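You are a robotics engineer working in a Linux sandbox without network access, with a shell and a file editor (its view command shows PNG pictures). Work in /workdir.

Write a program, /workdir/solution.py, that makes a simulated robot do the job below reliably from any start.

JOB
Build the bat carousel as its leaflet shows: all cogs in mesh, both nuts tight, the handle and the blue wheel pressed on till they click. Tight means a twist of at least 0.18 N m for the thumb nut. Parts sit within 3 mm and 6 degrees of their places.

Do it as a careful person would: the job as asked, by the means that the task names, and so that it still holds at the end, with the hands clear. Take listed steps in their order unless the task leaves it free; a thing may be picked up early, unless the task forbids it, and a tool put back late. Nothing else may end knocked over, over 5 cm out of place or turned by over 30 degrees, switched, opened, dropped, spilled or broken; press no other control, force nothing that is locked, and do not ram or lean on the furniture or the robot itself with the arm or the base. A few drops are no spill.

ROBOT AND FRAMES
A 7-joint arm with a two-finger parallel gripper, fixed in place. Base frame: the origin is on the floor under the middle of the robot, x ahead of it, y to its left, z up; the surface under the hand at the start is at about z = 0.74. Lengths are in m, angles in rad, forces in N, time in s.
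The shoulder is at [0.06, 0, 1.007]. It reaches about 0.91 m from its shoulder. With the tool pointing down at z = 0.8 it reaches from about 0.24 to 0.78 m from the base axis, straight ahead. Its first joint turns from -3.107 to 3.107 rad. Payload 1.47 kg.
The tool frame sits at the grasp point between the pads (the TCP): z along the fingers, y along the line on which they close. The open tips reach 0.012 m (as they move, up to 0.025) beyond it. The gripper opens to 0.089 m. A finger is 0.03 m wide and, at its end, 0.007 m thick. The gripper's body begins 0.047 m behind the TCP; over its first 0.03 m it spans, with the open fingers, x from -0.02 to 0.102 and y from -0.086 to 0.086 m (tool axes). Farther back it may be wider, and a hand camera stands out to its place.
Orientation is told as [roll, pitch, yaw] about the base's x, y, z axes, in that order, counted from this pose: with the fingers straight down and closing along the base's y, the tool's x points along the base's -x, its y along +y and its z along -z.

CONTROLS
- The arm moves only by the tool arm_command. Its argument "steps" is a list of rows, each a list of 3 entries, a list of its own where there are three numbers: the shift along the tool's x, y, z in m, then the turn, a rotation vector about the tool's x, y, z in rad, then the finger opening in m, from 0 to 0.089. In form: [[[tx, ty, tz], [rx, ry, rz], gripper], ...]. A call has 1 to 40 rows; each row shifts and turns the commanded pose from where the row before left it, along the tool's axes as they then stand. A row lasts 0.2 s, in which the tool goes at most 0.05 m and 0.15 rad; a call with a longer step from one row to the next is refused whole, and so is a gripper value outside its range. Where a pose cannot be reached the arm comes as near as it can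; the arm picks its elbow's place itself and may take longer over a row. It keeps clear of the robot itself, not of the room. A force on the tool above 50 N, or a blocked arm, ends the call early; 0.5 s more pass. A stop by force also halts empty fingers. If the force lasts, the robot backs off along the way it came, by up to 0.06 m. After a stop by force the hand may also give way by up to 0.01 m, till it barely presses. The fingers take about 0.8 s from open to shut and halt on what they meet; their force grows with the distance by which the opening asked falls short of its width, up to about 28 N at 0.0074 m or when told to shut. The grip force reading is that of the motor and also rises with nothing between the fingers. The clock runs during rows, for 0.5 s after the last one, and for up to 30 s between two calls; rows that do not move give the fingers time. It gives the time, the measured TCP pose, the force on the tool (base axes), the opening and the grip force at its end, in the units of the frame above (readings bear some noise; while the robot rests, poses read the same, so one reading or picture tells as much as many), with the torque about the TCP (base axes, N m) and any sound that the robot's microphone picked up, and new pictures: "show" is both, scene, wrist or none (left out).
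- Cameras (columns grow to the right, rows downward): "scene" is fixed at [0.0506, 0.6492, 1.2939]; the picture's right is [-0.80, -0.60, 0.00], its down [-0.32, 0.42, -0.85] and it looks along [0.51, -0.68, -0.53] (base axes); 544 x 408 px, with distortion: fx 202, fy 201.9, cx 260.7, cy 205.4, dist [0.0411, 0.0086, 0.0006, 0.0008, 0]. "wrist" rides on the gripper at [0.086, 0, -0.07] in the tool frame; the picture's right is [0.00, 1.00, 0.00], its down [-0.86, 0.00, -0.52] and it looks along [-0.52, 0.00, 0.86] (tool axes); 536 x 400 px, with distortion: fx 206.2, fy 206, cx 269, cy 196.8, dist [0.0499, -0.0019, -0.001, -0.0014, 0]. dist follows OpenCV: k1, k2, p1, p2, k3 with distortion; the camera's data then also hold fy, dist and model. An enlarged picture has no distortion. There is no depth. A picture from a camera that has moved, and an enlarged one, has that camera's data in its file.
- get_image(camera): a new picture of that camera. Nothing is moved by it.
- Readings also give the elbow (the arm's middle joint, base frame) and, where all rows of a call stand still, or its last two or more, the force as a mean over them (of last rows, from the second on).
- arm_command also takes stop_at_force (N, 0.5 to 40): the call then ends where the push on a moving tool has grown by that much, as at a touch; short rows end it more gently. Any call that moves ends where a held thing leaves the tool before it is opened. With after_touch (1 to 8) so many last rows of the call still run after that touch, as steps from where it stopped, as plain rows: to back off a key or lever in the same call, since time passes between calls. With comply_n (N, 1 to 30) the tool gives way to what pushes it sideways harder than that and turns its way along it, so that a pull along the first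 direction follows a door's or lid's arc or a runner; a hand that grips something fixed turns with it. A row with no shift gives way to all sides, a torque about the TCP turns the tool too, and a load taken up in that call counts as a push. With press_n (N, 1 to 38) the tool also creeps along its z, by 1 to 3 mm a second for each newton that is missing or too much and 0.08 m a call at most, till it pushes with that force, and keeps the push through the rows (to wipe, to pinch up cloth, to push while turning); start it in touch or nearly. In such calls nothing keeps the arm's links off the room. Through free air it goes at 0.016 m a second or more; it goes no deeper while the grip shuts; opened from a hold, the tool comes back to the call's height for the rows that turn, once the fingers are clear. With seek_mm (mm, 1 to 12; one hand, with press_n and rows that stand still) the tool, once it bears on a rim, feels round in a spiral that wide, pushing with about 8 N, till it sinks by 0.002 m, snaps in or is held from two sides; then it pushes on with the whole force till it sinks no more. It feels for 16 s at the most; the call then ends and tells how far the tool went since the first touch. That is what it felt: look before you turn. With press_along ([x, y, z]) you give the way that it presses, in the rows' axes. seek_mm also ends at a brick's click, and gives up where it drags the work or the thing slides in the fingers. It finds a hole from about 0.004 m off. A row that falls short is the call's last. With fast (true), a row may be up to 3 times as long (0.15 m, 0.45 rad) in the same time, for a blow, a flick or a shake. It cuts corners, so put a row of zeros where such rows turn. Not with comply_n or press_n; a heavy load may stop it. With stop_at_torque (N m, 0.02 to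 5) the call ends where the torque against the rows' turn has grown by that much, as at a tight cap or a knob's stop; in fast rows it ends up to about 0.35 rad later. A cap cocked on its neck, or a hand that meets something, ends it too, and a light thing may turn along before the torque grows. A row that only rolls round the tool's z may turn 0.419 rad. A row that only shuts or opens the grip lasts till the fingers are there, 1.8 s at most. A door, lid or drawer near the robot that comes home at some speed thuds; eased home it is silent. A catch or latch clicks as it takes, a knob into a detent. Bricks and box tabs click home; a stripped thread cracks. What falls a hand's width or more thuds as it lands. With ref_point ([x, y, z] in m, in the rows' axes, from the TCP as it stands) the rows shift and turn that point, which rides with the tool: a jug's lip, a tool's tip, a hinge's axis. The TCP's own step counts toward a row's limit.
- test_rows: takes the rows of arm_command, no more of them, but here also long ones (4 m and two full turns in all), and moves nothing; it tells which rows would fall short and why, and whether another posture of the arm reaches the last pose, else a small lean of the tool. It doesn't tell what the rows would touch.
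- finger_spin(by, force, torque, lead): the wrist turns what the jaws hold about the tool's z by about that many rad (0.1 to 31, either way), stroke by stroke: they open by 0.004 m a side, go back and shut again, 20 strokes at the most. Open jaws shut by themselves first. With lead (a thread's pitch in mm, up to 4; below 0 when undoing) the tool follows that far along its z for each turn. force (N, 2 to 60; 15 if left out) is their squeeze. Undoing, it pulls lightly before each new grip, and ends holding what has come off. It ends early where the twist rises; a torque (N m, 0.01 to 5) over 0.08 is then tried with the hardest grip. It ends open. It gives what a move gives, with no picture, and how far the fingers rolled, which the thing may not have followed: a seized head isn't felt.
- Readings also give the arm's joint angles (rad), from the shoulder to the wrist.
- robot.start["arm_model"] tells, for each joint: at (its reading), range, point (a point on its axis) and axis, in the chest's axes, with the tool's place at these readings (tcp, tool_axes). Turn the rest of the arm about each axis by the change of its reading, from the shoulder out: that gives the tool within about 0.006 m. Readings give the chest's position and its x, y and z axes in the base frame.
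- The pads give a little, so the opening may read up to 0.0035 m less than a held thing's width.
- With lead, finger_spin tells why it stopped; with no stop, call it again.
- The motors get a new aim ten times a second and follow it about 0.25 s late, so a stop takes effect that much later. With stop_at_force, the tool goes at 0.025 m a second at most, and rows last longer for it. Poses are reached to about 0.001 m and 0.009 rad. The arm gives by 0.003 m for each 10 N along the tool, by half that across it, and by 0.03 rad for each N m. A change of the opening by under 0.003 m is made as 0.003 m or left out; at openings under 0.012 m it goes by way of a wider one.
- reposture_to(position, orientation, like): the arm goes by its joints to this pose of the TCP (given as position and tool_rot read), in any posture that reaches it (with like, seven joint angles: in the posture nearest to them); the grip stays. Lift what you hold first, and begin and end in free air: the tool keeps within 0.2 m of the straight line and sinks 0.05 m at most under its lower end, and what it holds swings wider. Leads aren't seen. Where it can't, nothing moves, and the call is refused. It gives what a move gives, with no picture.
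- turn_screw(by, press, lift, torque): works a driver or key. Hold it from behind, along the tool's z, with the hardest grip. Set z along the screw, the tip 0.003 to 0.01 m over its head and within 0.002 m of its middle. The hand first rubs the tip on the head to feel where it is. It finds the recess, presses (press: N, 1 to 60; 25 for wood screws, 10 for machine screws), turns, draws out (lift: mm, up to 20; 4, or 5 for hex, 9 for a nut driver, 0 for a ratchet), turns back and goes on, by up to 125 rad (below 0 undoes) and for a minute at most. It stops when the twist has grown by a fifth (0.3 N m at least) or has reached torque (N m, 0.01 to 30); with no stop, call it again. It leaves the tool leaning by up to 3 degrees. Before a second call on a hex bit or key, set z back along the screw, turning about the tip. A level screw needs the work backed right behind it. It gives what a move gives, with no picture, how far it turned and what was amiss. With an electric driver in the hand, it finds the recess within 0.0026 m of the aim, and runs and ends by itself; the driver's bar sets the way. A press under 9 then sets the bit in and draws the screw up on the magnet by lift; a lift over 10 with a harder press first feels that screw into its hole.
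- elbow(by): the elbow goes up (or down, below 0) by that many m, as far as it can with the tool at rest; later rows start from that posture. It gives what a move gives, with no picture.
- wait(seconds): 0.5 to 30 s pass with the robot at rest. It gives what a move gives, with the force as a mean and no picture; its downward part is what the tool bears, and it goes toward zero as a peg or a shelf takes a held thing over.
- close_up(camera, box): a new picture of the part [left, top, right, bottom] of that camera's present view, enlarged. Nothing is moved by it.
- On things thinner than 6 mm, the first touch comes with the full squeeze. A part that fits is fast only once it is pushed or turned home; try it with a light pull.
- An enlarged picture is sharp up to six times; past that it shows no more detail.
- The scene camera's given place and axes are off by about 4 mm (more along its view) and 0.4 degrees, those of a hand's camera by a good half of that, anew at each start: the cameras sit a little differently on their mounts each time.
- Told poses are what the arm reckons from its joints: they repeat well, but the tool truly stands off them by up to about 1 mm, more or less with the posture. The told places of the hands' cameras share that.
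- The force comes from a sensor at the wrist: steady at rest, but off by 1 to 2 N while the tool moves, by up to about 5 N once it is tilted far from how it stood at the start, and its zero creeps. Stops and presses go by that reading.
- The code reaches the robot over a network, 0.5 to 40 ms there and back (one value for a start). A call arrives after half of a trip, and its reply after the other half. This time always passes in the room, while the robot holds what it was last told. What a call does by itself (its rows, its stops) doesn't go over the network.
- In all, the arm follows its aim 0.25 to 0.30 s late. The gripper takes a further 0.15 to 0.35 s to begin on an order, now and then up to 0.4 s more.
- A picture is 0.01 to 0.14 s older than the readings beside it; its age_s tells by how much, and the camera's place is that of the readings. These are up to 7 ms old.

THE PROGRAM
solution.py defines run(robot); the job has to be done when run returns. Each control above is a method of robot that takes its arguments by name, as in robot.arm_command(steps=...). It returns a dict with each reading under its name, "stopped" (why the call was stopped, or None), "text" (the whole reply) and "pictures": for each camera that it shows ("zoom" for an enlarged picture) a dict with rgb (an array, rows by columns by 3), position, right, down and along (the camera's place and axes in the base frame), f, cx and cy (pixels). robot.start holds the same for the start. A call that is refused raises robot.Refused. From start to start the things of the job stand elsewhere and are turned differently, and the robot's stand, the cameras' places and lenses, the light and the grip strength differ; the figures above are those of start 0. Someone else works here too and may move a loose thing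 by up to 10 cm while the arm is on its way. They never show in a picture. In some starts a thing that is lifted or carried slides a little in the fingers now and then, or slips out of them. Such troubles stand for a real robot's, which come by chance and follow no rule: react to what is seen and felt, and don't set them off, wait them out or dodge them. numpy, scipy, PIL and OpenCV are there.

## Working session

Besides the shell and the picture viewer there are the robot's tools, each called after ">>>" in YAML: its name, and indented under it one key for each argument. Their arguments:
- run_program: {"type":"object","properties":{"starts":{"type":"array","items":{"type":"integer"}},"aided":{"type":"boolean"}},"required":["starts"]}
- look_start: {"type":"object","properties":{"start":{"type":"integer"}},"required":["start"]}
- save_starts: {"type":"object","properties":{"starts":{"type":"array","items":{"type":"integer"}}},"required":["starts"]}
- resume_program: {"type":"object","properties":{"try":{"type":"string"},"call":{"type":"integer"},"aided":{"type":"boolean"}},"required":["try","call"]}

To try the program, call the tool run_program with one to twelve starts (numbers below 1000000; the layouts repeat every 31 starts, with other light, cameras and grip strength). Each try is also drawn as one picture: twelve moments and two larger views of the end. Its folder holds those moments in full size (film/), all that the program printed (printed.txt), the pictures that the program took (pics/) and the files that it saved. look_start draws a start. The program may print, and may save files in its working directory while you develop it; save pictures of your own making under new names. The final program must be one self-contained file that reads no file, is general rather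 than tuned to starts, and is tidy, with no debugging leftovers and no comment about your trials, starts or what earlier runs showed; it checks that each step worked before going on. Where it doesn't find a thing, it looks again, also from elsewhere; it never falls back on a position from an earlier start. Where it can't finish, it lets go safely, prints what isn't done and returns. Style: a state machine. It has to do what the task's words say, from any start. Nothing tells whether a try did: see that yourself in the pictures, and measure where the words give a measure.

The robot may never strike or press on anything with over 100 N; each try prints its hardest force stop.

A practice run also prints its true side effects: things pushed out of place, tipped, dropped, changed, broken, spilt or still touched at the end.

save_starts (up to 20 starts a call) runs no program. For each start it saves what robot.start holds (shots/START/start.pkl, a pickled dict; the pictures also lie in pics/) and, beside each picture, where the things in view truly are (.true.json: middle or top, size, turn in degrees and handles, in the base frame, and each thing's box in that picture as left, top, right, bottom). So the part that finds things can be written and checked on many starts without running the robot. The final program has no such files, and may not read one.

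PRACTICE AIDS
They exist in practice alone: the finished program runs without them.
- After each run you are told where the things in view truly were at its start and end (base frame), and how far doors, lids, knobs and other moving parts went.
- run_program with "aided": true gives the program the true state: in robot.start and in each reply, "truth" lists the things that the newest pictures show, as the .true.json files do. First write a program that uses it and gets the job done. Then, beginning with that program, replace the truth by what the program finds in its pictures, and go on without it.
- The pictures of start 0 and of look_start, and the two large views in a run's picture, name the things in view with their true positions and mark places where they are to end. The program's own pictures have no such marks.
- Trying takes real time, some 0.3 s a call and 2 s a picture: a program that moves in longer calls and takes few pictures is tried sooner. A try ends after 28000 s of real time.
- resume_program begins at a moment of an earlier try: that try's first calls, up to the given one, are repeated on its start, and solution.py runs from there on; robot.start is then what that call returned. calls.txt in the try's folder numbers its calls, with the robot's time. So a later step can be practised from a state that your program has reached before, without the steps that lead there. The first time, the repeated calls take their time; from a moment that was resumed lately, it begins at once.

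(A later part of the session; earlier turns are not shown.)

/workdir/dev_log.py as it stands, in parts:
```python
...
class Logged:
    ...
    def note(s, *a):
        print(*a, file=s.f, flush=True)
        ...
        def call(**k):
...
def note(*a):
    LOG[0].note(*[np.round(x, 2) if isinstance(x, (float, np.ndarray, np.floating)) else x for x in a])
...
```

```bash
cd /workdir && cat src/60_seats.py src/70_job.py build.sh dev_log.py dev_run.py vt.py
```

```text
# ---------------------------------------------------------------- where the parts go

FLIP = Pose(R=turn(X * math.pi))
# For each part: how far it slides onto its seat in mm, and how far the hand may lean as it does, in degrees.
FITS = {"orange cog": (18, 31), "white cog": (18, 31), "green cog": (18, 31), "purple cog": (18, 31),
        "spacer": (45, 24), "bridge": (36.2, 16), "nut": (1, 1), "handle": (10, 1), "wheel": (10, 1), "bat": (12, 31)}


class Carousel:
    """The parts that have been put on, and the seat of the next one."""

    def __init__(self, world):
        self.world, self.parts = world, []

    @property
    def next_kind(self):
        return KIT[len(self.parts)] if len(self.parts) < len(KIT) else None

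    def part(self, kind):
        return next(part for part in self.parts if part.kind == kind)

    def upright(self, x, z, heading=0.0):
        return (self.world.site @ Pose((x * MM, 0, z * MM))).spun(heading)

    def heading(self, thing):
        return (self.world.site.inverse() @ thing.pose).heading

    def seats(self, index):
        """The poses in which the part of a step may sit, each with a price."""
        kind = KIT[index]
        nth = KIT[:index].count(kind)
        if kind == "orange cog":
            return [(self.upright(PINS[kind], WASHER, k * math.pi / 8), 0.4 * (k % 4 > 0)) for k in range(16)]
        if kind in TEETH:
            neighbour, teeth = self.parts[index - 1], TEETH[kind]
            offset = wrap(self.heading(neighbour), 2 * math.pi / TEETH[neighbour.kind]) * TEETH[neighbour.kind]
            first = math.pi + (math.pi - offset) / teeth
            return [(self.upright(PINS[kind], WASHER, first + k * 2 * math.pi / teeth), 0) for k in range(teeth)]
        if kind == "spacer":
            return [(pose, 0) for pose in upright_poses(kind, self.upright(STUDS[nth], 0).p)]
        if kind == "bridge":
            return [(self.upright(0, 25, heading), 0) for heading in (0, math.pi)]
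        if kind == "nut":
            return [(self.upright(STUDS[nth], STUD_TOP - 1, a * DEG), 0) for a in ROUND]
        if kind in ("handle", "wheel"):
            cog = self.part("orange cog" if kind == "handle" else "purple cog")
            headings = self.heading(cog) + np.arange(4) * math.pi / 2
            outward = np.cos(headings) + 1 if kind == "handle" else 0 * headings
            return [(self.upright(PINS[cog.kind], WASHER + 50, a), price) for a, price in zip(headings, outward)]
        hole = self.part("wheel").pose.spun(WHEEL_HOLES[nth]) @ Pose((WHEEL_HOLE_RADIUS * MM, 0, 26 * MM))
        return [(hole.spun(way * math.pi / 2), 0) for way in (-1, 1)]


def upright_poses(kind, foot):
    """The poses in which a part stands upright on a spot."""
    poses = [Pose(foot).spun(a * DEG) for a in ROUND]
    if kind == "spacer":
        poses += [pose.shifted(Z * 25 * MM) @ FLIP for pose in poses]
    return poses


# ---------------------------------------------------------------- the job

class State(enum.Enum):
    SURVEY = "survey"
    CHOOSE = "choose"
    PICK = "pick"
    SET_DOWN = "set_down"
    PUT_ON = "put_on"
    TIGHTEN = "tighten"
    PRESS = "press"
    CHECK = "check"
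    FIND = "find"
    FINISH = "finish"
    DONE = "done"


class Builder:
    """The state machine: each state is a method that returns the next state."""

    def __init__(self, robot):
        self.arm = Arm(robot)
        self.scout = Scout(self.arm)
        self.eye = self.scout.eye
        self.world = self.planner = self.carousel = None
        self.thing = self.plan = None   # the part being worked on, and how
        self.grip = None                # its pose in the tool frame while it is held
        self.direct = False             # whether the plan ends on the part's seat

    def run(self, state=State.SURVEY):
        while state is not State.DONE:
            state = getattr(self, state.value)()

    # -- states

    def survey(self):
        survey = self.scout.sweep(1)
        if not self.scout.find_site(survey):
            raise Trouble("the plinth isn't found")
        self.world, self.planner = self.scout.world, self.scout.planner
        self.carousel = Carousel(self.world)
        self.scout.take_stock(survey, 1)
        return State.CHOOSE

    def choose(self):
        """Take the leaflet's next step: choose a part for it and a way to hold it."""
        kind = self.carousel.next_kind
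        if kind is None:
            return State.FINISH
        loose = [thing for thing in self.world.things if thing.kind == kind and not thing.fitted]
        seats = self.carousel.seats(len(self.carousel.parts))
        loose.sort(key=lambda thing: math.dist(thing.middle, seats[0][0].p))
        for self.direct, self.thing in itertools.product((True, False), loose):
            if self.direct:
                depth, most_lean = FITS[kind]
                self.plan = self.planner.best_transfer(self.thing, seats, most_lean, rise=(depth + 25) * MM)
            else:
                places = [(pose, 0.3 * k) for k, spot in enumerate(self.planner.free_spots(self.thing))
                          for pose in upright_poses(kind, spot)]
                self.plan = self.planner.best_transfer(self.thing, places, 55)
            if self.plan:
                return State.PICK
        raise Trouble(f"the {kind} can't be reached")

    def pick(self):
        thing, plan = self.thing, self.plan
        tool = thing.pose @ plan.hold
        self.scout.travel(tool.shifted(-tool.axis * HOVER), plan.opening)
        view = self.eye.look(thing.middle, thing.mesh.radius + 6 * MM, self.world.screens(thing))
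        seen = Thing(thing.kind, fit([view], thing.mesh, thing.pose, (2, 1, 0.5), (2, 2, 0.2, 0.5, 0.5, 4)))
        if not self.scout.is_shown(seen, [view]):
            return State.FIND
        thing.pose = seen.pose
        tool = thing.pose @ plan.hold
        self.arm.glide(self.arm.line(tool.shifted(-tool.axis * 0.03), 0.02))
        if not self.arm.follow(self.arm.line(tool, 3 * MM) + [tool] * 2, stop_at_force=5):
            self.withdraw()
            return State.FIND
        self.grip = self.arm.pose.inverse() @ thing.pose
        self.grip.p[1] -= (self.arm.pose.inverse() @ thing.pose @ plan.hold).p[1]
        self.arm.set_opening(max(0, plan.width - 12 * MM))
        if self.is_held():
            self.arm.glide(self.arm.line(self.arm.aim.shifted(Z * 15 * MM), 5 * MM)[:-1]
                           + [self.arm.aim.shifted(Z * rise * MM) for rise in (15, 30, 50)])
        if not (self.is_held() and self.measure_grip()):
            self.withdraw()
            return State.FIND
        return State.PUT_ON if self.direct else State.SET_DOWN

    def set_down(self):
        """Stand the part upright on a free spot, to take it anew."""
        place = self.plan.place
        if not self.carry(place, 25 * MM):
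            return State.FIND
        self.arm.glide(self.arm.line(place.shifted(Z * 4 * MM) @ self.grip.inverse(), 0.02))
        self.lower(place.shifted(-Z * 3 * MM), 2)
        self.release()
        return State.FIND

    def put_on(self):
        """Bring the part over its seat, and let it down onto it."""
        index, kind = len(self.carousel.parts), self.thing.kind
        depth = FITS[kind][0] * MM
        if not self.carry(self.plan.place, depth + 22 * MM):
            return State.FIND
        self.measure_site()
        held = self.arm.pose @ self.grip
        seat = min((pose for pose, _ in self.carousel.seats(index)), key=lambda pose: turned(pose, held))
        self.arm.glide(self.arm.line(seat.shifted(Z * (depth + 3 * MM)) @ self.grip.inverse(), 0.02))
        left = self.lower(seat.shifted(-Z * 1.5 * MM), 4) - 1.5 * MM
        note("lowered, left", left / MM)
        if kind in STOP_AT:
            self.seat = seat
            raise Trouble("stop")
        if left > 2 * MM:
            self.arm.follow([self.arm.aim] * 2, press_n=8, seek_mm=3, press_along=(-Z @ self.arm.aim.R).tolist())
            left = self.lower(seat.shifted(-Z * 1.5 * MM), 4) - 1.5 * MM
            note("sought, left", left / MM)
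        self.release()
        return State.CHECK

    def check(self):
        thing = self.thing
        view = self.eye.look(thing.middle, thing.mesh.radius + 6 * MM, self.world.screens(thing))
        thing.pose = fit([view], thing.mesh, thing.pose, (2, 1, 0.5), (0.5, 0.5, 2, 1, 1, 6))
        if not self.scout.is_shown(thing, [view]):
            raise Trouble("not on")
        thing.fitted = True
        self.carousel.parts.append(thing)
        return State.CHOOSE

    def find(self):
        self.grip = None
        self.world.things.remove(self.thing)
        self.scout.find_again(self.thing.kind, self.thing.middle)
        return State.CHOOSE

    def finish(self):
        return State.DONE

    # -- moves that the states share

    def is_held(self):
        return -5 * MM < self.arm.gap - self.plan.width < 3 * MM and self.arm.gap > 1.2 * MM

    def measure_grip(self):
        """See how the part sits in the fingers."""
        thing, mesh = self.thing, self.thing.mesh
        expected = self.arm.pose @ self.grip
        view = self.eye.look(expected(mesh.middle), mesh.radius + 4 * MM)
        expected = view.tool @ self.grip
        thing.pose = fit([view], mesh, expected, (3, 1.5, 0.8, 0.5), (1, 0.5, 1, 2, 4, 5), view.tool.R)
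        note("grip change", view.tool.R.T @ (thing.pose(mesh.middle) - expected(mesh.middle)) / MM, view.tool.R.T @ turn_of(thing.pose.R @ expected.R.T) / DEG)
        self.grip = view.tool.inverse() @ thing.pose
        return self.scout.is_shown(thing, [view], 0.3)

    def carry(self, place, above):
        """Take the held part to so far above a place, and see that it is still there."""
        corners = self.grip(self.thing.mesh.corners)
        load = np.array([corners.min(0), corners.max(0)])
        self.scout.travel(place.shifted(Z * above) @ self.grip.inverse(), held=self.thing, load=load)
        return self.is_held() and self.measure_grip()

    def measure_site(self):
        world = self.world
        view = self.eye.look(self.plan.place.p * [1, 1, 0] + world.site.p * [0, 0, 1], 0.09, world.screens()[:-2])
        site = fit([view], PLINTH, world.site, (1.5, 0.8, 0.5), (1, 1, 0.05, 0.02, 0.02, 0.3))
        note("site change", (site.p - world.site.p) / MM, (site.heading - world.site.heading) / DEG, np.array(match([view], PLINTH, site)))
        world.site = Pose(site.p, turn(Z * site.heading))

    def lower(self, place, force):
        """Let the held part down toward a place till it bears on something. Returns the height left."""
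        goal = place @ self.grip.inverse()
        self.arm.follow(self.arm.line(goal, 1.25 * MM) + [goal], stop_at_force=force)
        self.thing.pose = self.arm.pose @ self.grip
        return self.thing.pose.p[2] - place.p[2]

    def release(self):
        self.thing.pose, self.grip = self.arm.pose @ self.grip, None
        self.arm.set_opening(self.plan.width + 6 * MM)
        self.withdraw()

    def withdraw(self):
        """Draw the open hand back along its fingers."""
        aim = self.arm.aim
        self.arm.glide([aim.shifted(-aim.axis * back * MM) for back in (4, 12, 26, 45)])


def run(robot):
    Builder(robot).run()
#!/bin/bash
# build.sh [extra.py ...]      dev build;   RES=runs/X/state_N.pkl build.sh   resume build;   build.sh final
cd /workdir
if [ "$1" = final ]; then cat src/*.py > solution.py; else
cat src/*.py dev_log.py dev_run.py "$@" > solution.py
[ -n "$RES" ] && python3 -c "
import pickle,base64,re
d=pickle.load(open('$RES','rb')); d['n']=int(re.search(r'state_(\d+)','$RES').group(1)); print('RESUME =',repr(base64.b64encode(pickle.dumps(d)).decode()))" >> solution.py
fi
python3 -c "import solution" && wc -l solution.py


# ---- dev only
import pickle, time as _time
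class Logged:
    def __init__(s, robot):
        s._r = robot; s.start = robot.start; s.Refused = robot.Refused; s.f = open('log.txt', 'w'); s.n = 0; s.last = robot.start
    def note(s, *a):
        print(*a, file=s.f, flush=True)
    def __getattr__(s, name):
        def call(**k):
            s.n += 1
            brief = {a: (len(v) if a == 'steps' else np.round(v, 4).tolist() if isinstance(v, (list, float)) else v) for a, v in k.items()}
            if 'steps' in k: brief['sum'] = (np.sum([r[0] for r in k['steps']], 0) * 1000).round(1).tolist(); brief['g'] = round(k['steps'][-1][2] * 1000, 1)
            try: r = getattr(s._r, name)(**k)
            except s.Refused as e:
                s.n -= 1; s.note('   REFUSED', name, brief, e); raise
            s.last = r
            if name in ('close_up', 'get_image'): return r
            known = ('time_s', 'position', 'tool_rot', 'force:', 'wrist_torque', 'finger_gap', 'grip_force', 'joint angles', 'elbow:', 'chest')
            extra = ' | '.join(l for l in r['text'].split('\n') if not l.startswith(known + ('joints allow', 'mean force', 'truth')) and l.strip())
            s.note(f'   #{s.n}', name.replace('arm_command', 'arm'), str(brief).replace("'", ''), '->', r.get('position'), 'F', r.get('force'), 'gap', r.get('finger_gap'), 'j', np.round(r.get('joint angles', [0] * 7), 1)[[2, 5, 6]], extra)
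            return r
        return call

import os
VIEWS = []; LOG = [None]
def note(*a):
    LOG[0].note(*[np.round(x, 2) if isinstance(x, (float, np.ndarray, np.floating)) else x for x in a])
def flush_views(keep=2):
    while len(VIEWS) > keep:
        v = VIEWS.pop(0)
        if not v.drawn and v.n > 0 and False: continue
        im = v.rgb[:, :, ::-1].copy()
        for m, p in v.drawn.values():
            for u in v.edges(m, p)[1]: cv2.circle(im, tuple(int(a) for a in u * 16), 10, (255, 255, 0), -1, cv2.LINE_AA, 4)
        cv2.putText(im, str(v.n), (4, 18), 0, 0.6, (255, 255, 255), 2)
        cv2.imwrite(f'ov_{v.n:04d}.jpg', im)
_frame = Eye.frame
def frame(self, *a, **k):
    flush_views(14); v = _frame(self, *a, **k); v.drawn = {}; v.n = LOG[0].n; VIEWS.append(v); return v
Eye.frame = frame
def _record(f):
    def g(views, mesh, *a, **k):
        p = f(views, mesh, *a, **k)
        for v in views:
            if hasattr(v, 'drawn'): v.drawn[id(mesh)] = (mesh, p)
        return p
    return g
fit = _record(fit); best_fit = _record(best_fit)
def fmt(p):
    return f'[{p.p[0]/MM:.1f} {p.p[1]/MM:.1f} {p.p[2]/MM:.1f}] tilt {p.tilt/DEG:.1f} head {p.heading/DEG:.1f}'
_shown = Scout.is_shown
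def is_shown(self, thing, views, *a, **k):
    ok = _shown(self, thing, views, *a, **k)
    note('  shown' if ok else '  NOT shown', thing.kind, fmt(self.world.site.inverse() @ thing.pose), '%.2f/%.0f' % match(views, thing.mesh, thing.pose), 'pic', views[-1].n)
    return ok
Scout.is_shown = is_shown

STOP_AT = ("nut",)
import traceback
def dump(b, tag):
    W = b.world
    if W is None: return
    P = lambda p: None if p is None else (p.p, p.R)
    pickle.dump(dict(site=P(W.site), leaf=P(W.leaflet), clutter=W.clutter, things=[(t.kind, P(t.pose), t.fitted) for t in W.things],
        parts=[W.things.index(t) for t in b.carousel.parts], lens=P(b.eye.lens), board=b.scout.board, aim=P(b.arm.aim), error=P(b.arm.error), opening=b.arm.opening,
        start={k: (v if k != 'pictures' else {'wrist': {a: (c if a != 'rgb' else np.zeros((400, 536, 0))) for a, c in v['wrist'].items()}}) for k, v in b.start.items() if k != 'truth'}), open(f'state_{tag}.pkl', 'wb'))
def restore(robot, blob):
    import base64
    d = pickle.loads(base64.b64decode(blob)); now = robot.start; robot.start = d['start']; robot.n = d.get('n', 0)
    b = Builder(robot); b.start = d['start']; b.arm.reply = now; b.arm.aim = Pose(*d['aim']); b.arm.error = Pose(*d['error']); b.arm.opening = d['opening']
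    W = b.world = b.scout.world = World(Pose(*d['site'])); W.leaflet = Pose(*d['leaf']); W.clutter = d['clutter']
    for k, p, f in d['things']: W.things.append(Thing(k, Pose(*p))); W.things[-1].fitted = f
    b.planner = b.scout.planner = Planner(b.arm, W); b.carousel = Carousel(W); b.carousel.parts = [W.things[i] for i in d['parts']]
    b.eye.lens = Pose(*d['lens']); b.scout.board = d['board']
    return b
def _trace(name):
    f = getattr(Builder, name)
    def g(self):
        if name == 'choose': dump(self, f'{LOG[0].n:04d}')
        t0 = _time.process_time()
        if name != 'choose': note(f'== {name} {self.thing.kind if self.thing else ""} (after call {LOG[0].n})')
        r = f(self)
        if name == 'choose' and r is State.PICK:
            p = self.plan; a, c = self.thing.pose @ p.hold, p.place @ p.hold
            note(f'== choose (call {LOG[0].n}) {self.thing.kind} direct={self.direct} w{p.width/MM:.0f} open{p.opening/MM:.0f} cost {p.cost:.2f} lean {180-a.tilt/DEG:.0f}->{180-c.tilt/DEG:.0f} tip', p.hold([0, 0, tip_reach(p.width)]) / MM, f'cpu {_time.process_time()-t0:.1f}')
        return r
    setattr(Builder, name, g)
for _s in State:
    if hasattr(Builder, _s.value): _trace(_s.value)
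RESUME = None
def EXPERIMENT(b): pass
def run(robot):
    robot = LOG[0] = Logged(robot); t0 = _time.process_time(); b = None
    try:
        if RESUME: b = restore(robot, RESUME); b.run(State.CHOOSE)
        else: b = Builder(robot); b.start = robot.start; b.run()
    except Trouble as e:
        print('TROUBLE', e); note('TROUBLE', e)
        if str(e) == 'stop': EXPERIMENT(b)
    except Exception:
        note(traceback.format_exc()); print(traceback.format_exc()[-400:])
    finally:
        flush_views(0); print('parts', len(b.carousel.parts) if b and b.carousel else 0, 'cpu', round(_time.process_time() - t0))
import pickle,time,sys
from mont import mont
import glob
for f in sorted(glob.glob('src/*.py')): exec(compile(open(f).read(),f,'exec'))
np.set_printoptions(precision=2,suppress=True,linewidth=160)
STARTS=(0,1,3,4,7,8,11,13,22,24,25,26)
KIND={'spacer pillar':'spacer','bridge bar':'bridge','flying bat':'bat','thumb nut':'nut','winding handle':'handle','bat wheel':'wheel'}
def overlay(v,m,pose):
    im=v.rgb[:,:,::-1].copy()
    for u in v.edges(m,pose)[1]: cv2.circle(im,tuple(int(a) for a in u*16),12,(255,255,0),-1,cv2.LINE_AA,4)
    return im
def load(s):
    D,T=pickle.load(open(f'data/D{s}.pkl','rb'))
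    b=[t for t in T if t['name']=='bridge bar'][0]['centre']
    return D,T,Pose([b[0]-0.125,b[1],0.7707],turn(-Z*np.pi/2))
```

```bash
cd /workdir && ls runs/015_start0 | head -30; sed -n '/== choose (call 114)/,/== choose (call 148)/p' runs/015_start0/log.txt | cut -c1-330
```

```text
calls.txt
film
film.png
log.txt
ov_0003.jpg
ov_0004.jpg
ov_0006.jpg
ov_0007.jpg
ov_0009.jpg
ov_0010.jpg
ov_0012.jpg
ov_0013.jpg
ov_0015.jpg
ov_0016.jpg
ov_0018.jpg
ov_0019.jpg
ov_0021.jpg
ov_0022.jpg
ov_0024.jpg
ov_0025.jpg
ov_0027.jpg
ov_0028.jpg
ov_0030.jpg
ov_0031.jpg
ov_0033.jpg
ov_0034.jpg
ov_0036.jpg
ov_0037.jpg
ov_0039.jpg
ov_0040.jpg
== choose (call 114) orange cog direct=True w10 open24 cost 0.68 lean 12->8 tip [ 1.02  1.02 25.09] cpu 1.7
== pick orange cog (after call 114)
   #115 arm {steps: 28, sum: [-77.8, -83.7, 83.8], g: 23.9} -> [0.6785, 0.3269, 0.8399] F [0.0, -0.3, -0.8] gap 0.0244 j [ 0.1  1.3 -0.4] 
  shown orange cog [-335.0 141.1 -23.8] tilt 16.7 head 100.6 0.65/490 pic 116
   #117 arm {steps: 5, sum: [-0.2, -0.2, 15.6], g: 23.9} -> [0.6792, 0.3247, 0.8239] F [-0.1, -0.4, -0.9] gap 0.0244 j [ 0.1  1.3 -0.3] 
   #118 arm {steps: 12, stop_at_force: 5, sum: [-0.3, 0.3, 29.7], g: 23.9} -> [0.6817, 0.319, 0.7951] F [-0.3, -0.2, -0.8] gap 0.0244 j [ 0.1  1.2 -0.3] 
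   #119 arm {steps: 2, sum: [0.0, 0.0, 0.0], g: 0.0} -> [0.6817, 0.319, 0.7951] F [-0.1, -0.2, -0.8] gap 0.0096 j [ 0.1  1.2 -0.3] 
   #120 arm {steps: 10, sum: [-5.5, 8.1, -49.0], g: 0.0} -> [0.6818, 0.3192, 0.8444] F [0.3, 0.0, -1.2] gap 0.0096 j [ 0.1  1.3 -0.4] 
grip change [0.14 0.15 0.13] [0.21 0.14 0.11]
  shown orange cog [-335.5 141.4 25.4] tilt 16.4 head 100.6 0.63/376 pic 121
== put_on orange cog (after call 121)
   #122 arm {steps: 16, sum: [-325.3, 77.4, -4.0], g: 0.0} -> [0.5411, 0.0269, 0.862] F [0.2, 0.0, -1.2] gap 0.0096 j [ 0.2  0.7 -0.8] 
grip change [ 0.25  0.23 -0.08] [ 0.54 -0.31  0.25]
  shown orange cog [-57.9 -0.1 41.3] tilt 0.6 head 89.6 0.66/365 pic 123
site change [0.82 0.52 0.02] -0.16 [6.7000e-01 7.1188e+02]
   #125 arm {steps: 5, sum: [-1.8, 0.0, 19.0], g: 0.0} -> [0.5414, 0.0273, 0.8428] F [0.1, -0.2, -1.2] gap 0.0096 j [ 0.2  0.6 -0.8] 
   #126 arm {steps: 19, stop_at_force: 4, sum: [-2.9, -0.2, 22.3], g: 0.0} -> [0.5414, 0.0272, 0.8386] F [-0.3, -0.4, -0.8] gap 0.0096 j [ 0.2  0.6 -0.8] stopped in row 6: the force on the tool changed by as much as was asked; the commanded pose now lies on the row's line, as far along as the tool got
lowered, left 16.72
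   #127 arm {steps: 2, press_n: 8, seek_mm: 3, press_along: [-0.1344, -0.0132, 0.9908], sum: [0.0, 0.0, 0.0], g: 0.0} -> [0.541, 0.0268, 0.8216] F [-0.1, -0.4, -0.4] gap 0.0096 j [ 0.2  0.5 -0.8] the tool went since the first touch: [-0.001, -0.0003, -0.017] | stopped in row 2: it sank and bears again, or is held from two sides;
   #128 arm {steps: 3, stop_at_force: 4, sum: [0.6, 0.2, 1.3], g: 0.0} -> [0.5415, 0.027, 0.8216] F [-0.3, -0.4, -0.6] gap 0.0096 j [ 0.2  0.5 -0.8] stopped in row 3: the force on the tool changed by as much as was asked; the commanded pose now lies on the row's line, as far along as the tool got
sought, left -0.28
   #129 arm {steps: 2, sum: [0.0, 0.0, 0.0], g: 15.9} -> [0.5415, 0.027, 0.8216] F [-0.2, -0.4, -0.9] gap 0.0156 j [ 0.2  0.5 -0.8] 
   #130 arm {steps: 8, sum: [-0.0, 0.0, -45.0], g: 15.9} -> [0.5366, 0.0236, 0.8659] F [-0.2, 0.2, -1.3] gap 0.0156 j [ 0.1  0.7 -0.8] 
== check orange cog (after call 130)
  shown orange cog [-57.3 -0.4 1.2] tilt 0.2 head 90.1 0.68/491 pic 131
== choose (call 131) white cog direct=True w16 open30 cost 0.60 lean 0->0 tip [ 0.  0. 10.] cpu 0.6
== pick white cog (after call 131)
   #132 arm {steps: 15, sum: [-30.8, -213.1, 47.5], g: 29.9} -> [0.3803, 0.1799, 0.8209] F [-0.1, -0.2, -0.9] gap 0.0295 j [0.4 0.6 0.1] 
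  shown white cog [-210.1 -162.8 -30.6] tilt 0.1 head 113.4 0.82/306 pic 133
   #134 arm {steps: 5, sum: [1.0, -0.4, 15.9], g: 29.9} -> [0.3807, 0.1805, 0.8048] F [0.0, -0.1, -1.0] gap 0.0295 j [0.4 0.6 0.1] 
   #135 arm {steps: 12, stop_at_force: 5, sum: [0.2, -0.0, 29.9], g: 29.9} -> [0.3812, 0.1804, 0.7746] F [-0.1, 0.1, -0.7] gap 0.0295 j [0.4 0.5 0.2] 
   #136 arm {steps: 2, sum: [0.0, 0.0, 0.0], g: 3.9} -> [0.3811, 0.1804, 0.7747] F [-0.3, -0.1, -0.9] gap 0.0156 j [0.4 0.5 0.1] 
   #137 arm {steps: 10, sum: [-0.1, 0.1, -50.0], g: 3.9} -> [0.3812, 0.1806, 0.8242] F [-0.2, -0.4, -1.1] gap 0.0156 j [0.4 0.6 0.1] 
grip change [-0.49  0.12  0.21] [-0.42  0.48  0.35]
  shown white cog [-210.0 -163.0 18.7] tilt 0.4 head 113.2 0.70/175 pic 138
== put_on white cog (after call 138)
   #139 arm {steps: 21, sum: [180.9, 180.6, -23.1], g: 3.9} -> [0.5452, -0.0116, 0.8458] F [-0.2, 0.2, -0.9] gap 0.0156 j [0.2 0.8 0.6] 
grip change [ 0.1   0.02 -0.04] [ 0.02 -0.21 -0.2 ]
  shown white cog [-18.0 0.4 40.4] tilt 0.4 head 54.2 0.64/176 pic 140
site change [-0.23 -0.56  0.  ] 0.02 [5.4000e-01 6.7697e+02]
   #142 arm {steps: 5, sum: [-0.4, 0.8, 18.2], g: 3.9} -> [0.5436, -0.0116, 0.8274] F [-0.2, -0.3, -0.8] gap 0.0156 j [0.1 0.7 0.6] 
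   #143 arm {steps: 19, stop_at_force: 4, sum: [0.4, 0.0, 22.4], g: 3.9} -> [0.5441, -0.0119, 0.8237] F [-0.7, -0.4, -0.6] gap 0.0156 j [0.1 0.7 0.6] stopped in row 6: the force on the tool changed by as much as was asked; the commanded pose now lies on the row's line, as far along as the tool got
lowered, left 17.12
   #144 arm {steps: 2, press_n: 8, seek_mm: 3, press_along: [0.0003, 0.0034, 1.0], sum: [0.0, 0.0, 0.0], g: 3.9} -> [0.5429, -0.0115, 0.8066] F [-0.1, -0.2, -0.8] gap 0.0156 j [0.1 0.7 0.6] the tool went since the first touch: [-0.001, 0.0003, -0.0172] | stopped in row 2: it sank and bears again, or is held from two sides; the c
   #145 arm {steps: 3, stop_at_force: 4, sum: [1.4, -0.5, 1.5], g: 3.9} -> [0.5434, -0.0116, 0.8066] F [-0.1, -0.3, -0.8] gap 0.0156 j [0.1 0.7 0.6] stopped in row 2: the force on the tool changed by as much as was asked; the commanded pose now lies on the row's line, as far along as the tool got
sought, left 0.02
   #146 arm {steps: 2, sum: [0.0, 0.0, 0.0], g: 21.9} -> [0.5434, -0.0116, 0.8066] F [-0.2, -0.3, -1.0] gap 0.0216 j [0.1 0.7 0.6] 
   #147 arm {steps: 8, sum: [-0.0, -0.0, -45.0], g: 21.9} -> [0.5437, -0.0117, 0.8513] F [-0.1, 0.0, -1.0] gap 0.0216 j [0.1 0.8 0.6] 
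== check white cog (after call 147)
  shown white cog [-18.5 -0.0 1.4] tilt 0.3 head 53.1 0.77/302 pic 148
== choose (call 148) green cog direct=True w16 open30 cost 0.56 lean 0->0 tip [ 0.  0. 10.] cpu 0.9
```

View /workdir/start0/pics/000_scene.png

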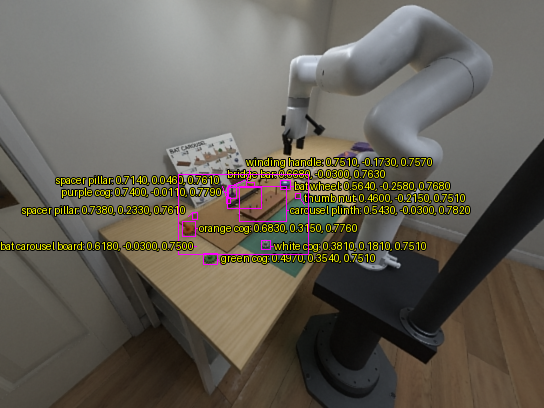

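```bash
cd /workdir && sed -n '/== choose (call 148)/,$p' runs/015_start0/log.txt | grep -v "^   #.*steps: \(2\|8\|10\|12\), \(sum\|stop_at_force: 5\)" | sed 's/the force on the tool changed by.*/FORCE/; s/the commanded pose now.*//' | cut -c1-260; tail -5 runs/015_start0/calls.txt | cut -c1-200; awk 'NR>=122 && NR<=134' runs/015_start0/calls.txt | cut -c1-80
```

```text
== choose (call 148) green cog direct=True w16 open30 cost 0.56 lean 0->0 tip [ 0.  0. 10.] cpu 0.9
== pick green cog (after call 148)
   #149 arm {steps: 22, sum: [-61.9, -367.6, 31.3], g: 29.9} -> [0.4961, 0.3534, 0.8221] F [-0.1, 0.0, -0.8] gap 0.0295 j [0.4 0.9 0.3] 
  shown green cog [-383.8 -45.6 -30.6] tilt 0.2 head 109.8 0.80/434 pic 150
   #151 arm {steps: 5, sum: [0.5, 0.3, 16.6], g: 29.9} -> [0.4968, 0.3537, 0.8047] F [-0.4, 0.0, -0.8] gap 0.0295 j [0.4 0.8 0.3] 
grip change [-0.66  0.07  1.  ] [ 0.09 -0.3   0.19]
  shown green cog [-383.4 -46.2 18.2] tilt 0.1 head 109.7 0.76/290 pic 155
== put_on green cog (after call 155)
   #156 arm {steps: 21, sum: [-100.3, 402.0, -23.5], g: 3.9} -> [0.5438, -0.0482, 0.8473] F [-0.4, -0.2, -1.2] gap 0.0156 j [ 0.2  0.8 -0.1] 
grip change [ 0.12 -0.01 -0.12] [-0.18 -0.15  0.01]
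  shown green cog [18.6 -0.4 40.6] tilt 0.4 head 77.7 0.74/290 pic 157
site change [-0.46  0.29 -0.02] 0.01 [6.2000e-01 7.1937e+02]
   #159 arm {steps: 5, sum: [-0.4, -0.6, 18.5], g: 3.9} -> [0.5436, -0.048, 0.8291] F [-0.1, -0.3, -1.0] gap 0.0156 j [ 0.2  0.7 -0.1] 
   #160 arm {steps: 20, stop_at_force: 4, sum: [-0.3, -0.1, 22.6], g: 3.9} -> [0.5431, -0.0478, 0.8237] F [-0.2, -0.5, -1.0] gap 0.0156 j [ 0.2  0.7 -0.1] stopped in row 7: FORCE
lowered, left 15.9
   #161 arm {steps: 2, press_n: 8, seek_mm: 3, press_along: [-0.0153, 0.003, 0.9999], sum: [0.0, 0.0, 0.0], g: 3.9} -> [0.5415, -0.0483, 0.8072] F [-0.4, -0.3, -0.2] gap 0.0156 j [ 0.2  0.6 -0.1] the tool went since the first touch: [-0.0018, -0.0005, 0.0] | s
   #162 arm {steps: 3, stop_at_force: 4, sum: [2.1, -0.5, 1.0], g: 3.9} -> [0.5425, -0.0479, 0.8072] F [-1.8, -0.7, 2.3] gap 0.0156 j [ 0.2  0.7 -0.1] 
sought, left -0.6
== check green cog (after call 164)
  shown green cog [18.4 -0.8 0.8] tilt 0.2 head 77.5 0.80/427 pic 165
== choose (call 165) purple cog direct=True w10 open24 cost 0.03 lean 0->0 tip [ 0.  0. 25.] cpu 1.7
== pick purple cog (after call 165)
   #166 arm {steps: 11, sum: [197.0, -34.9, 8.7], g: 23.9} -> [0.74, -0.0113, 0.843] F [0.0, -0.5, -0.9] gap 0.0248 j [0.1 1.2 0.1] 
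  shown purple cog [-18.4 196.8 -21.7] tilt 0.1 head 101.8 0.65/426 pic 167
   #168 arm {steps: 5, sum: [0.3, -0.5, 13.9], g: 23.9} -> [0.7402, -0.0105, 0.8287] F [-0.3, -0.4, -0.5] gap 0.0248 j [0.1 1.1 0.1] 
grip change [-0.27  0.18  0.56] [ 0.56 -0.35  0.17]
  shown purple cog [-18.4 196.5 27.6] tilt 0.7 head 101.7 0.58/316 pic 172
== put_on purple cog (after call 172)
grip change [-0.05  0.06 -0.08] [ 0.1   0.35 -0.01]
  shown purple cog [57.0 0.0 41.3] tilt 0.4 head 104.4 0.60/314 pic 174
site change [-0.65 -0.3  -0.01] -0.03 [6.000e-01 6.204e+02]
   #176 arm {steps: 5, sum: [-0.5, 0.7, 19.1], g: 0.0} -> [0.5426, -0.0865, 0.843] F [0.0, -0.5, -1.0] gap 0.0096 j [ 0.1  0.8 -0.1] 
   #177 arm {steps: 19, stop_at_force: 4, sum: [0.1, -0.0, 22.3], g: 0.0} -> [0.5426, -0.0867, 0.8385] F [-0.4, -0.5, -0.8] gap 0.0096 j [ 0.1  0.8 -0.1] stopped in row 7: FORCE
lowered, left 16.13
   #178 arm {steps: 2, press_n: 8, seek_mm: 3, press_along: [-0.0026, -0.0062, 1.0], sum: [0.0, 0.0, 0.0], g: 0.0} -> [0.5423, -0.0862, 0.8221] F [0.8, -0.2, -1.1] gap 0.0096 j [ 0.1  0.7 -0.1] the tool went since the first touch: [-0.0004, 0.0007, 0.0001] | s
   #179 arm {steps: 3, stop_at_force: 4, sum: [0.6, 0.6, 1.2], g: 0.0} -> [0.5435, -0.087, 0.8219] F [-0.4, 0.3, -0.3] gap 0.0096 j [ 0.1  0.7 -0.1] stopped in row 3: FORCE
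sought, left -0.47
== check purple cog (after call 181)
  shown purple cog [57.4 0.5 1.2] tilt 0.2 head 104.5 0.64/414 pic 182
== choose (call 182) spacer direct=True w18 open32 cost 0.21 lean 0->0 tip [0. 0. 3.] cpu 0.6
== pick spacer (after call 182)
   #183 arm {steps: 14, sum: [170.2, -132.9, 44.7], g: 31.9} -> [0.7144, 0.0462, 0.8211] F [-0.2, -0.1, -0.9] gap 0.0316 j [0.1 1.  0.1] 
  shown spacer [-75.8 171.5 -22.4] tilt 0.1 head 89.5 0.81/112 pic 184
   #185 arm {steps: 5, sum: [-0.8, 0.2, 14.6], g: 31.9} -> [0.7134, 0.0461, 0.8063] F [-0.5, -0.1, -0.8] gap 0.0316 j [0.1 1.  0.1] 
grip change [-0.43  0.05  0.11] [-0.04  0.41 -0.22]
  shown spacer [-75.4 171.1 27.7] tilt 0.5 head 89.6 0.84/116 pic 189
== put_on spacer (after call 189)
   #190 arm {steps: 15, sum: [-119.1, -112.9, -39.6], g: 5.9} -> [0.5424, 0.0753, 0.8663] F [-0.1, -0.4, -1.2] gap 0.018 j [ 0.4  0.8 -1.1] 
grip change [ 0.04  0.   -0.02] [-0.1  -0.06  4.82]
  shown spacer [-105.3 0.2 67.3] tilt 0.0 head 160.0 0.80/116 pic 191
site change [1.1  1.35 0.01] 0.25 [  0.63 484.01]
   #193 arm {steps: 5, sum: [1.2, 0.2, 19.3], g: 5.9} -> [0.5429, 0.0762, 0.8475] F [-0.6, 0.1, -1.0] gap 0.018 j [ 0.4  0.8 -1.1] 
   #194 arm {steps: 40, stop_at_force: 4, sum: [0.2, 0.0, 49.7], g: 5.9} -> [0.5429, 0.0761, 0.8319] F [-0.9, -0.4, -0.3] gap 0.018 j [ 0.4  0.8 -1.1] stopped in row 16: FORCE
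lowered, left 32.88
   #195 arm {steps: 2, press_n: 8, seek_mm: 3, press_along: [0.0016, 0.0016, 1.0], sum: [0.0, 0.0, 0.0], g: 5.9} -> [0.5422, 0.0744, 0.7987] F [-0.3, 0.0, -0.3] gap 0.018 j [ 0.4  0.7 -1.1] the tool went since the first touch: [-0.0009, -0.0016, -0.033] | stop
   #196 arm {steps: 3, stop_at_force: 4, sum: [2.1, 0.2, 1.2], g: 5.9} -> [0.5428, 0.075, 0.7988] F [-0.4, -0.1, -0.4] gap 0.018 j [ 0.4  0.7 -1.1] stopped in row 3: FORCE
sought, left -0.22
== check spacer (after call 198)
  shown spacer [-103.8 -0.1 -0.1] tilt 0.1 head 164.9 0.77/88 pic 199
== choose (call 199) spacer direct=True w18 open32 cost 0.07 lean 0->0 tip [0.  0.  1.5] cpu 0.0
== pick spacer (after call 199)
   #200 arm {steps: 17, sum: [230.2, 39.8, 23.1], g: 31.9} -> [0.7379, 0.2326, 0.82] F [-0.4, -0.1, -0.9] gap 0.0319 j [0.2 1.3 0.1] 
  shown spacer [-260.5 196.4 -21.4] tilt 0.2 head 91.9 0.78/111 pic 201
   #202 arm {steps: 5, sum: [0.7, -0.5, 14.1], g: 31.9} -> [0.7386, 0.2327, 0.8065] F [-0.3, 0.0, -1.2] gap 0.0319 j [0.2 1.3 0.1] 
   #203 arm {steps: 13, stop_at_force: 5, sum: [-0.0, -0.3, 30.3], g: 31.9} -> [0.7385, 0.2332, 0.7757] F [-0.6, -0.2, -0.8] gap 0.0319 j [0.2 1.3 0.1] 
grip change [-0.54  0.03  0.55] [ 0.04  0.12 -0.14]
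  shown spacer [-260.4 195.8 27.2] tilt 0.0 head 92.0 0.78/72 pic 206
== put_on spacer (after call 206)
   #207 arm {steps: 19, sum: [-175.8, 381.0, -39.2], g: 5.9} -> [0.5455, -0.1331, 0.8665] F [-0.4, -0.2, -0.8] gap 0.0168 j [-0.1  0.9  0.2] 
grip change [0.   0.01 0.04] [-0.26 -0.07 -0.06]
  shown spacer [104.4 0.6 68.7] tilt 0.5 head 45.0 0.80/72 pic 208
site change [ 0.05 -0.62  0.02] 0.06 [5.3000e-01 5.3896e+02]
   #210 arm {steps: 6, sum: [0.3, 1.5, 20.7], g: 5.9} -> [0.545, -0.1352, 0.8458] F [-0.7, -0.1, -1.0] gap 0.0168 j [-0.1  0.8  0.2] 
   #211 arm {steps: 40, stop_at_force: 4, sum: [-0.2, -0.1, 49.5], g: 5.9} -> [0.5447, -0.1349, 0.8422] F [-0.9, -0.3, -0.6] gap 0.0168 j [-0.1  0.8  0.2] stopped in row 6: FORCE
lowered, left 44.38
   #212 arm {steps: 2, press_n: 8, seek_mm: 3, press_along: [0.0014, 0.0042, 1.0], sum: [0.0, 0.0, 0.0], g: 5.9} -> [0.5437, -0.1354, 0.8303] F [-0.3, 0.3, -1.0] gap 0.0168 j [-0.1  0.8  0.2] the tool went since the first touch: [-0.0012, -0.0005, -0.012] | st
   #213 arm {steps: 29, stop_at_force: 4, sum: [0.6, -1.2, 34.0], g: 5.9} -> [0.5441, -0.1351, 0.7975] F [-0.8, 0.3, -0.2] gap 0.0168 j [-0.   0.7  0.2] 
sought, left -0.32
== check spacer (after call 215)
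  shown spacer [105.5 -0.9 -0.0] tilt 0.2 head 43.2 0.80/92 pic 216
== choose (call 216) bridge direct=True w22 open36 cost 1.25 lean 0->0 tip [ 0.   0.  -5.5] cpu 1.3
== pick bridge (after call 216)
   #217 arm {steps: 17, sum: [-20.8, -149.3, 19.0], g: 35.9} -> [0.6671, -0.0303, 0.8225] F [-0.9, -0.4, -0.8] gap 0.036 j [-0.1  0.9  1.5] 
  shown bridge [1.7 124.3 -12.2] tilt 0.1 head 179.8 0.82/457 pic 218
   #219 arm {steps: 5, sum: [-0.5, -0.8, 14.4], g: 35.9} -> [0.6683, -0.03, 0.8081] F [-0.9, -0.4, -0.3] gap 0.036 j [-0.1  0.9  1.5] 
   #220 arm {steps: 13, stop_at_force: 5, sum: [-0.1, 0.2, 30.0], g: 35.9} -> [0.6678, -0.0298, 0.7788] F [-0.7, -0.8, -0.8] gap 0.036 j [-0.1  0.8  1.4] 
grip change [-0.3   0.02  0.27] [-0.18 -0.38 -0.1 ]
  shown bridge [1.7 124.5 37.3] tilt 0.3 head 180.0 0.74/369 pic 223
== put_on bridge (after call 223)
grip change [ 0.02 -0.    0.07] [ 0.11 -0.13  0.02]
  shown bridge [-0.2 -0.2 83.3] tilt 0.1 head 179.9 0.72/370 pic 225
site change [-0.51 -0.    0.01] 0.09 [  0.73 252.11]
   #227 arm {steps: 5, sum: [0.0, 0.3, 19.2], g: 9.9} -> [0.5437, -0.0294, 0.8552] F [-1.0, -0.2, -1.2] gap 0.0221 j [-0.2  0.8  1.5] 
   #228 arm {steps: 34, stop_at_force: 4, sum: [-0.4, 0.3, 40.7], g: 9.9} -> [0.5437, -0.0295, 0.8411] F [-0.6, -0.1, -0.8] gap 0.0221 j [-0.2  0.8  1.5] stopped in row 16: FORCE
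lowered, left 25.07
   #229 arm {steps: 2, press_n: 8, seek_mm: 3, press_along: [-0.0176, 0.0001, 0.9998], sum: [0.0, 0.0, 0.0], g: 9.9} -> [0.5429, -0.0292, 0.8156] F [-0.8, -0.5, 0.8] gap 0.0221 j [-0.2  0.7  1.4] the tool went since the first touch: [-0.002, 0.0002, -0.0254] |
   #230 arm {steps: 2, stop_at_force: 4, sum: [0.2, 0.0, 1.1], g: 9.9} -> [0.5431, -0.0292, 0.8158] F [-0.8, -0.3, -1.2] gap 0.0221 j [-0.2  0.7  1.4] stopped in row 2: FORCE
sought, left -0.23
== check bridge (after call 232)
  shown bridge [-0.9 -0.3 24.2] tilt 0.3 head -180.0 0.77/395 pic 233
== choose (call 233) nut direct=True w27 open41 cost 3.36 lean 45->0 tip [ 9.66 -2.59  7.3 ] cpu 0.6
== pick nut (after call 233)
   #234 arm {steps: 26, sum: [38.0, 190.9, -31.0], g: 40.9} -> [0.4175, -0.2186, 0.8073] F [-0.7, -0.5, -0.5] gap 0.0408 j [-0.9  0.6 -2.2] 
   #235 elbow {by: 0.1} -> [0.4175, -0.2185, 0.8074] F [-0.7, -0.4, -0.4] gap 0.0408 j [-0.9  0.6 -2.2] out of reach, approached as far as the arm can: row 1
  shown nut [184.9 -79.9 -24.4] tilt 44.9 head 86.9 0.82/136 pic 236
   #237 arm {steps: 5, sum: [-0.0, 0.3, 14.4], g: 40.9} -> [0.4271, -0.2184, 0.7969] F [-0.8, -0.1, -0.5] gap 0.0408 j [-0.9  0.6 -2.2] 
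   #238 arm {steps: 13, stop_at_force: 5, sum: [0.4, 0.0, 30.1], g: 40.9} -> [0.4479, -0.2178, 0.7758] F [-0.5, -0.2, -0.5] gap 0.0408 j [-0.9  0.7 -2.2] 
grip change [-0.88  0.26  0.9 ] [-0.89 -1.22 -0.3 ]
  shown nut [185.2 -80.2 23.8] tilt 43.4 head 87.1 0.86/127 pic 241
== put_on nut (after call 241)
   #242 arm {steps: 23, sum: [113.6, -311.4, 51.5], g: 14.9} -> [0.5504, 0.0783, 0.8718] F [-0.6, -0.2, -1.1] gap 0.0268 j [-0.3  0.8 -0.2] 
grip change [-0.42 -0.01  0.32] [-0.01 -1.03  0.01]
  shown nut [-105.2 -1.5 66.7] tilt 1.1 head 119.9 0.89/128 pic 243
site change [0.52 0.43 0.  ] -0.04 [  0.57 432.42]
   #245 arm {steps: 5, sum: [1.0, 0.5, 18.7], g: 14.9} -> [0.5514, 0.0789, 0.8538] F [-0.4, -0.2, -1.4] gap 0.0268 j [-0.3  0.8 -0.2] 
   #246 arm {steps: 6, stop_at_force: 4, sum: [-0.1, 0.3, 5.8], g: 14.9} -> [0.5522, 0.079, 0.8492] F [-0.9, -0.3, -0.9] gap 0.0268 j [-0.3  0.8 -0.2] stopped in row 6: FORCE
lowered, left 0.02
TROUBLE stop
242 542.5 s arm_command
243 542.6 s close_up
244 542.6 s close_up
245 544.2 s arm_command
246 546.1 s arm_command
122 311.3 s arm_command
123 311.3 s close_up
124 311.4 s close_up
125 313.0 s arm_command
126 314.7 s arm_command
127 318.0 s arm_command
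128 319.3 s arm_command
129 320.6 s arm_command
130 322.8 s arm_command
131 322.8 s close_up
132 327.0 s arm_command
133 327.1 s close_up
134 328.7 s arm_command
```

```bash
cd /workdir && cat > x_nut.py <<'EOF'

def truth(b, *names):
    r = b.arm.robot.get_image(camera="wrist")
    for t in r.get("truth", []):
        if any(n in t["name"] for n in names): note("   truth", {k: v for k, v in t.items() if k not in ("box",)})
def EXPERIMENT(b):
    truth(b, "nut")
    for by, lead in ((3.14, 1.25), (6.28, 1.25), (6.28, 1.25), (31, 1.25), (31, 1.25), (31, 1.25)):
        r = b.arm.call("finger_spin", by=by, lead=lead, torque=0.25, force=20)
        note(r["text"])
        truth(b, "nut")
        if "twist" in r["text"] and by > 30 and r["stopped"]: break
EOF
RES=runs/015_start0/state_0233.pkl ./build.sh x_nut.py
```

```text
1663 solution.py
```

>>> resume_program:
  try: "015_start0"
  call: 233
  aided: true

```text
start 0: the program ran to its end; ended at 565 s after 26 calls; force stops 0; side effects: none; picture: runs/016_start0/film.png
truly, at the start (base frame, m): orange cog middle [0.683, 0.315, 0.776], turned 32.0 degrees; white cog middle [0.381, 0.181, 0.751], turned -121.0 degrees; green cog middle [0.497, 0.354, 0.751], turned -109.0 degrees; purple cog middle [0.74, -0.011, 0.779], turned 132.0 degrees; spacer pillar middle [0.738, 0.233, 0.761], turned -136.0 degrees; spacer pillar middle [0.714, 0.046, 0.761], turned 85.0 degrees; bridge bar middle [0.668, -0.03, 0.763], turned -90.0 degrees; flying bat middle [0.693, -0.19, 0.772], turned -90.0 degrees; flying bat middle [0.693, -0.322, 0.772], turned -90.0 degrees; thumb nut middle [0.483, -0.342, 0.756], turned -102.0 degrees; thumb nut middle [0.46, -0.215, 0.751], turned 88.0 degrees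; winding handle middle [0.751, -0.173, 0.757], turned 3.0 degrees; bat wheel middle [0.564, -0.258, 0.768], turned -70.0 degrees; carousel plinth middle [0.543, -0.03, 0.782], turned -90.0 degrees; bat carousel board middle [0.618, -0.03, 0.75], turned -90.0 degrees
truly, at the end (base frame, m): orange cog middle [0.543, 0.029, 0.802], turned 22.0 degrees; white cog middle [0.543, -0.011, 0.783], turned 180.0 degrees; green cog middle [0.543, -0.047, 0.783], turned -141.0 degrees; purple cog middle [0.543, -0.087, 0.802], turned 134.0 degrees; spacer pillar middle [0.543, 0.076, 0.783], turned 164.0 degrees; bridge bar middle [0.543, -0.029, 0.8], turned -89.0 degrees; thumb nut middle [0.566, 0.087, 0.784], turned -92.0 degrees; winding handle middle [0.751, -0.173, 0.757], turned 3.0 degrees; bat wheel middle [0.564, -0.258, 0.768], turned -70.0 degrees; carousel plinth middle [0.543, -0.029, 0.782], turned -90.0 degrees; bat carousel board middle [0.618, -0.03, 0.75], turned -90.0 degrees; bat carousel leaflet middle [0.898, -0.032, 0.873], turned -90.0 degrees
TROUBLE stop
parts 7 cpu 1
```

```bash
cd /workdir && sed -n '/put_on nut/,$p' runs/016_start0/log.txt | cut -c1-420 | grep -v "^\(position\|tool_rot\|joint\|elbow\|chest\|joints\)"
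```

```text
== put_on nut (after call 241)
   #242 arm {steps: 23, sum: [112.6, -311.9, 53.5], g: 14.9} -> [0.5514, 0.0785, 0.8704] F [-0.5, -0.5, -1.0] gap 0.0268 j [-0.3  0.8 -0.2] 
grip change [-0.17 -0.    0.08] [ 0.11 -0.66 -0.03]
  shown nut [-105.4 -0.8 66.8] tilt 0.5 head 120.1 0.90/128 pic 243
site change [0.46 0.39 0.  ] -0.01 [  0.6  425.23]
   #245 arm {steps: 5, sum: [0.3, 0.5, 18.8], g: 14.9} -> [0.5521, 0.0784, 0.8512] F [-0.4, -0.6, -1.5] gap 0.0268 j [-0.3  0.8 -0.2] 
   #246 arm {steps: 6, stop_at_force: 4, sum: [-0.1, 0.0, 5.3], g: 14.9} -> [0.553, 0.0783, 0.848] F [-0.6, -0.2, -0.6] gap 0.0268 j [-0.3  0.7 -0.2] stopped in row 5: the force on the tool changed by as much as was asked; the commanded pose now lies on the row's line, as far along as the tool got
lowered, left 0.37
TROUBLE stop
   truth {'name': 'thumb nut', 'centre': [0.544, 0.076, 0.823], 'size': [0.028, 0.028, 0.014], 'yaw': 121.0, 'tilt': 1, 'foot_top_z': [0.816, 0.83]}
   #248 finger_spin {by: 3.14, lead: 1.25, torque: 0.25, force: 20} -> [0.5525, 0.0791, 0.8469] F [-0.8, -0.4, -0.7] gap 0.0408 j [-0.5  0.8  2.9] fingers rolled: 3.142 | strokes: 2
time_s: 554.1
force: [-0.8, -0.4, -0.7]
mean force: [-0.76, -0.3, -0.9]
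wrist_torque: [0.07, -0.14, 0.02]
finger_gap: 0.0408
grip_force: 0.1
fingers rolled: 3.142
strokes: 2
   truth {'name': 'thumb nut', 'centre': [0.566, 0.087, 0.784], 'size': [0.028, 0.028, 0.014], 'yaw': -92.0, 'tilt': 90, 'foot_top_z': [0.766, 0.802]}
   #250 finger_spin {by: 6.28, lead: 1.25, torque: 0.25, force: 20} -> [0.5525, 0.0791, 0.8469] F [-0.8, -0.4, -0.7] gap 0.0 j [-0.5  0.8  2.9] fingers rolled: 0.0 | strokes: 0 | stopped: the jaws are shut, and hold nothing
time_s: 556.8
force: [-0.8, -0.4, -0.7]
mean force: [-0.8, -0.44, -0.72]
wrist_torque: [0.06, -0.14, 0.01]
finger_gap: 0.0
grip_force: 17.9
fingers rolled: 0.0
strokes: 0
stopped: the jaws are shut, and hold nothing
   truth {'name': 'thumb nut', 'centre': [0.566, 0.087, 0.784], 'size': [0.028, 0.028, 0.014], 'yaw': -92.0, 'tilt': 90, 'foot_top_z': [0.766, 0.802]}
   #252 finger_spin {by: 6.28, lead: 1.25, torque: 0.25, force: 20} -> [0.5525, 0.0791, 0.8469] F [-0.9, -0.4, -0.6] gap 0.0 j [-0.5  0.8  2.9] fingers rolled: 0.0 | strokes: 0 | stopped: the jaws are shut, and hold nothing
time_s: 558.9
force: [-0.9, -0.4, -0.6]
mean force: [-0.84, -0.46, -0.67]
wrist_torque: [0.06, -0.14, 0.01]
finger_gap: 0.0
grip_force: 17.6
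fingers rolled: 0.0
strokes: 0
stopped: the jaws are shut, and hold nothing
   truth {'name': 'thumb nut', 'centre': [0.566, 0.087, 0.784], 'size': [0.028, 0.028, 0.014], 'yaw': -92.0, 'tilt': 90, 'foot_top_z': [0.766, 0.802]}
   #254 finger_spin {by: 31, lead: 1.25, torque: 0.25, force: 20} -> [0.5525, 0.0791, 0.847] F [-0.9, -0.4, -0.6] gap 0.0 j [-0.5  0.8  2.9] fingers rolled: 0.0 | strokes: 0 | stopped: the jaws are shut, and hold nothing
time_s: 560.9
force: [-0.9, -0.4, -0.6]
mean force: [-0.87, -0.42, -0.58]
wrist_torque: [0.07, -0.15, 0.02]
finger_gap: 0.0
grip_force: 17.4
fingers rolled: 0.0
strokes: 0
stopped: the jaws are shut, and hold nothing
   truth {'name': 'thumb nut', 'centre': [0.566, 0.087, 0.784], 'size': [0.028, 0.028, 0.014], 'yaw': -92.0, 'tilt': 90, 'foot_top_z': [0.766, 0.802]}
   #256 finger_spin {by: 31, lead: 1.25, torque: 0.25, force: 20} -> [0.5525, 0.0791, 0.847] F [-0.8, -0.5, -0.6] gap 0.0 j [-0.5  0.8  2.9] fingers rolled: 0.0 | strokes: 0 | stopped: the jaws are shut, and hold nothing
time_s: 563.0
force: [-0.8, -0.5, -0.6]
mean force: [-0.88, -0.44, -0.54]
wrist_torque: [0.07, -0.14, 0.02]
finger_gap: 0.0
grip_force: 17.4
fingers rolled: 0.0
strokes: 0
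stopped: the jaws are shut, and hold nothing
   truth {'name': 'thumb nut', 'centre': [0.566, 0.087, 0.784], 'size': [0.028, 0.028, 0.014], 'yaw': -92.0, 'tilt': 90, 'foot_top_z': [0.766, 0.802]}
   #258 finger_spin {by: 31, lead: 1.25, torque: 0.25, force: 20} -> [0.5525, 0.0791, 0.8469] F [-0.9, -0.5, -0.6] gap 0.0 j [-0.5  0.8  2.9] fingers rolled: 0.0 | strokes: 0 | stopped: the jaws are shut, and hold nothing
time_s: 565.0
force: [-0.9, -0.5, -0.6]
mean force: [-0.88, -0.45, -0.57]
wrist_torque: [0.08, -0.15, 0.02]
finger_gap: 0.0
grip_force: 17.2
fingers rolled: 0.0
strokes: 0
stopped: the jaws are shut, and hold nothing
   truth {'name': 'thumb nut', 'centre': [0.566, 0.087, 0.784], 'size': [0.028, 0.028, 0.014], 'yaw': -92.0, 'tilt': 90, 'foot_top_z': [0.766, 0.802]}
```

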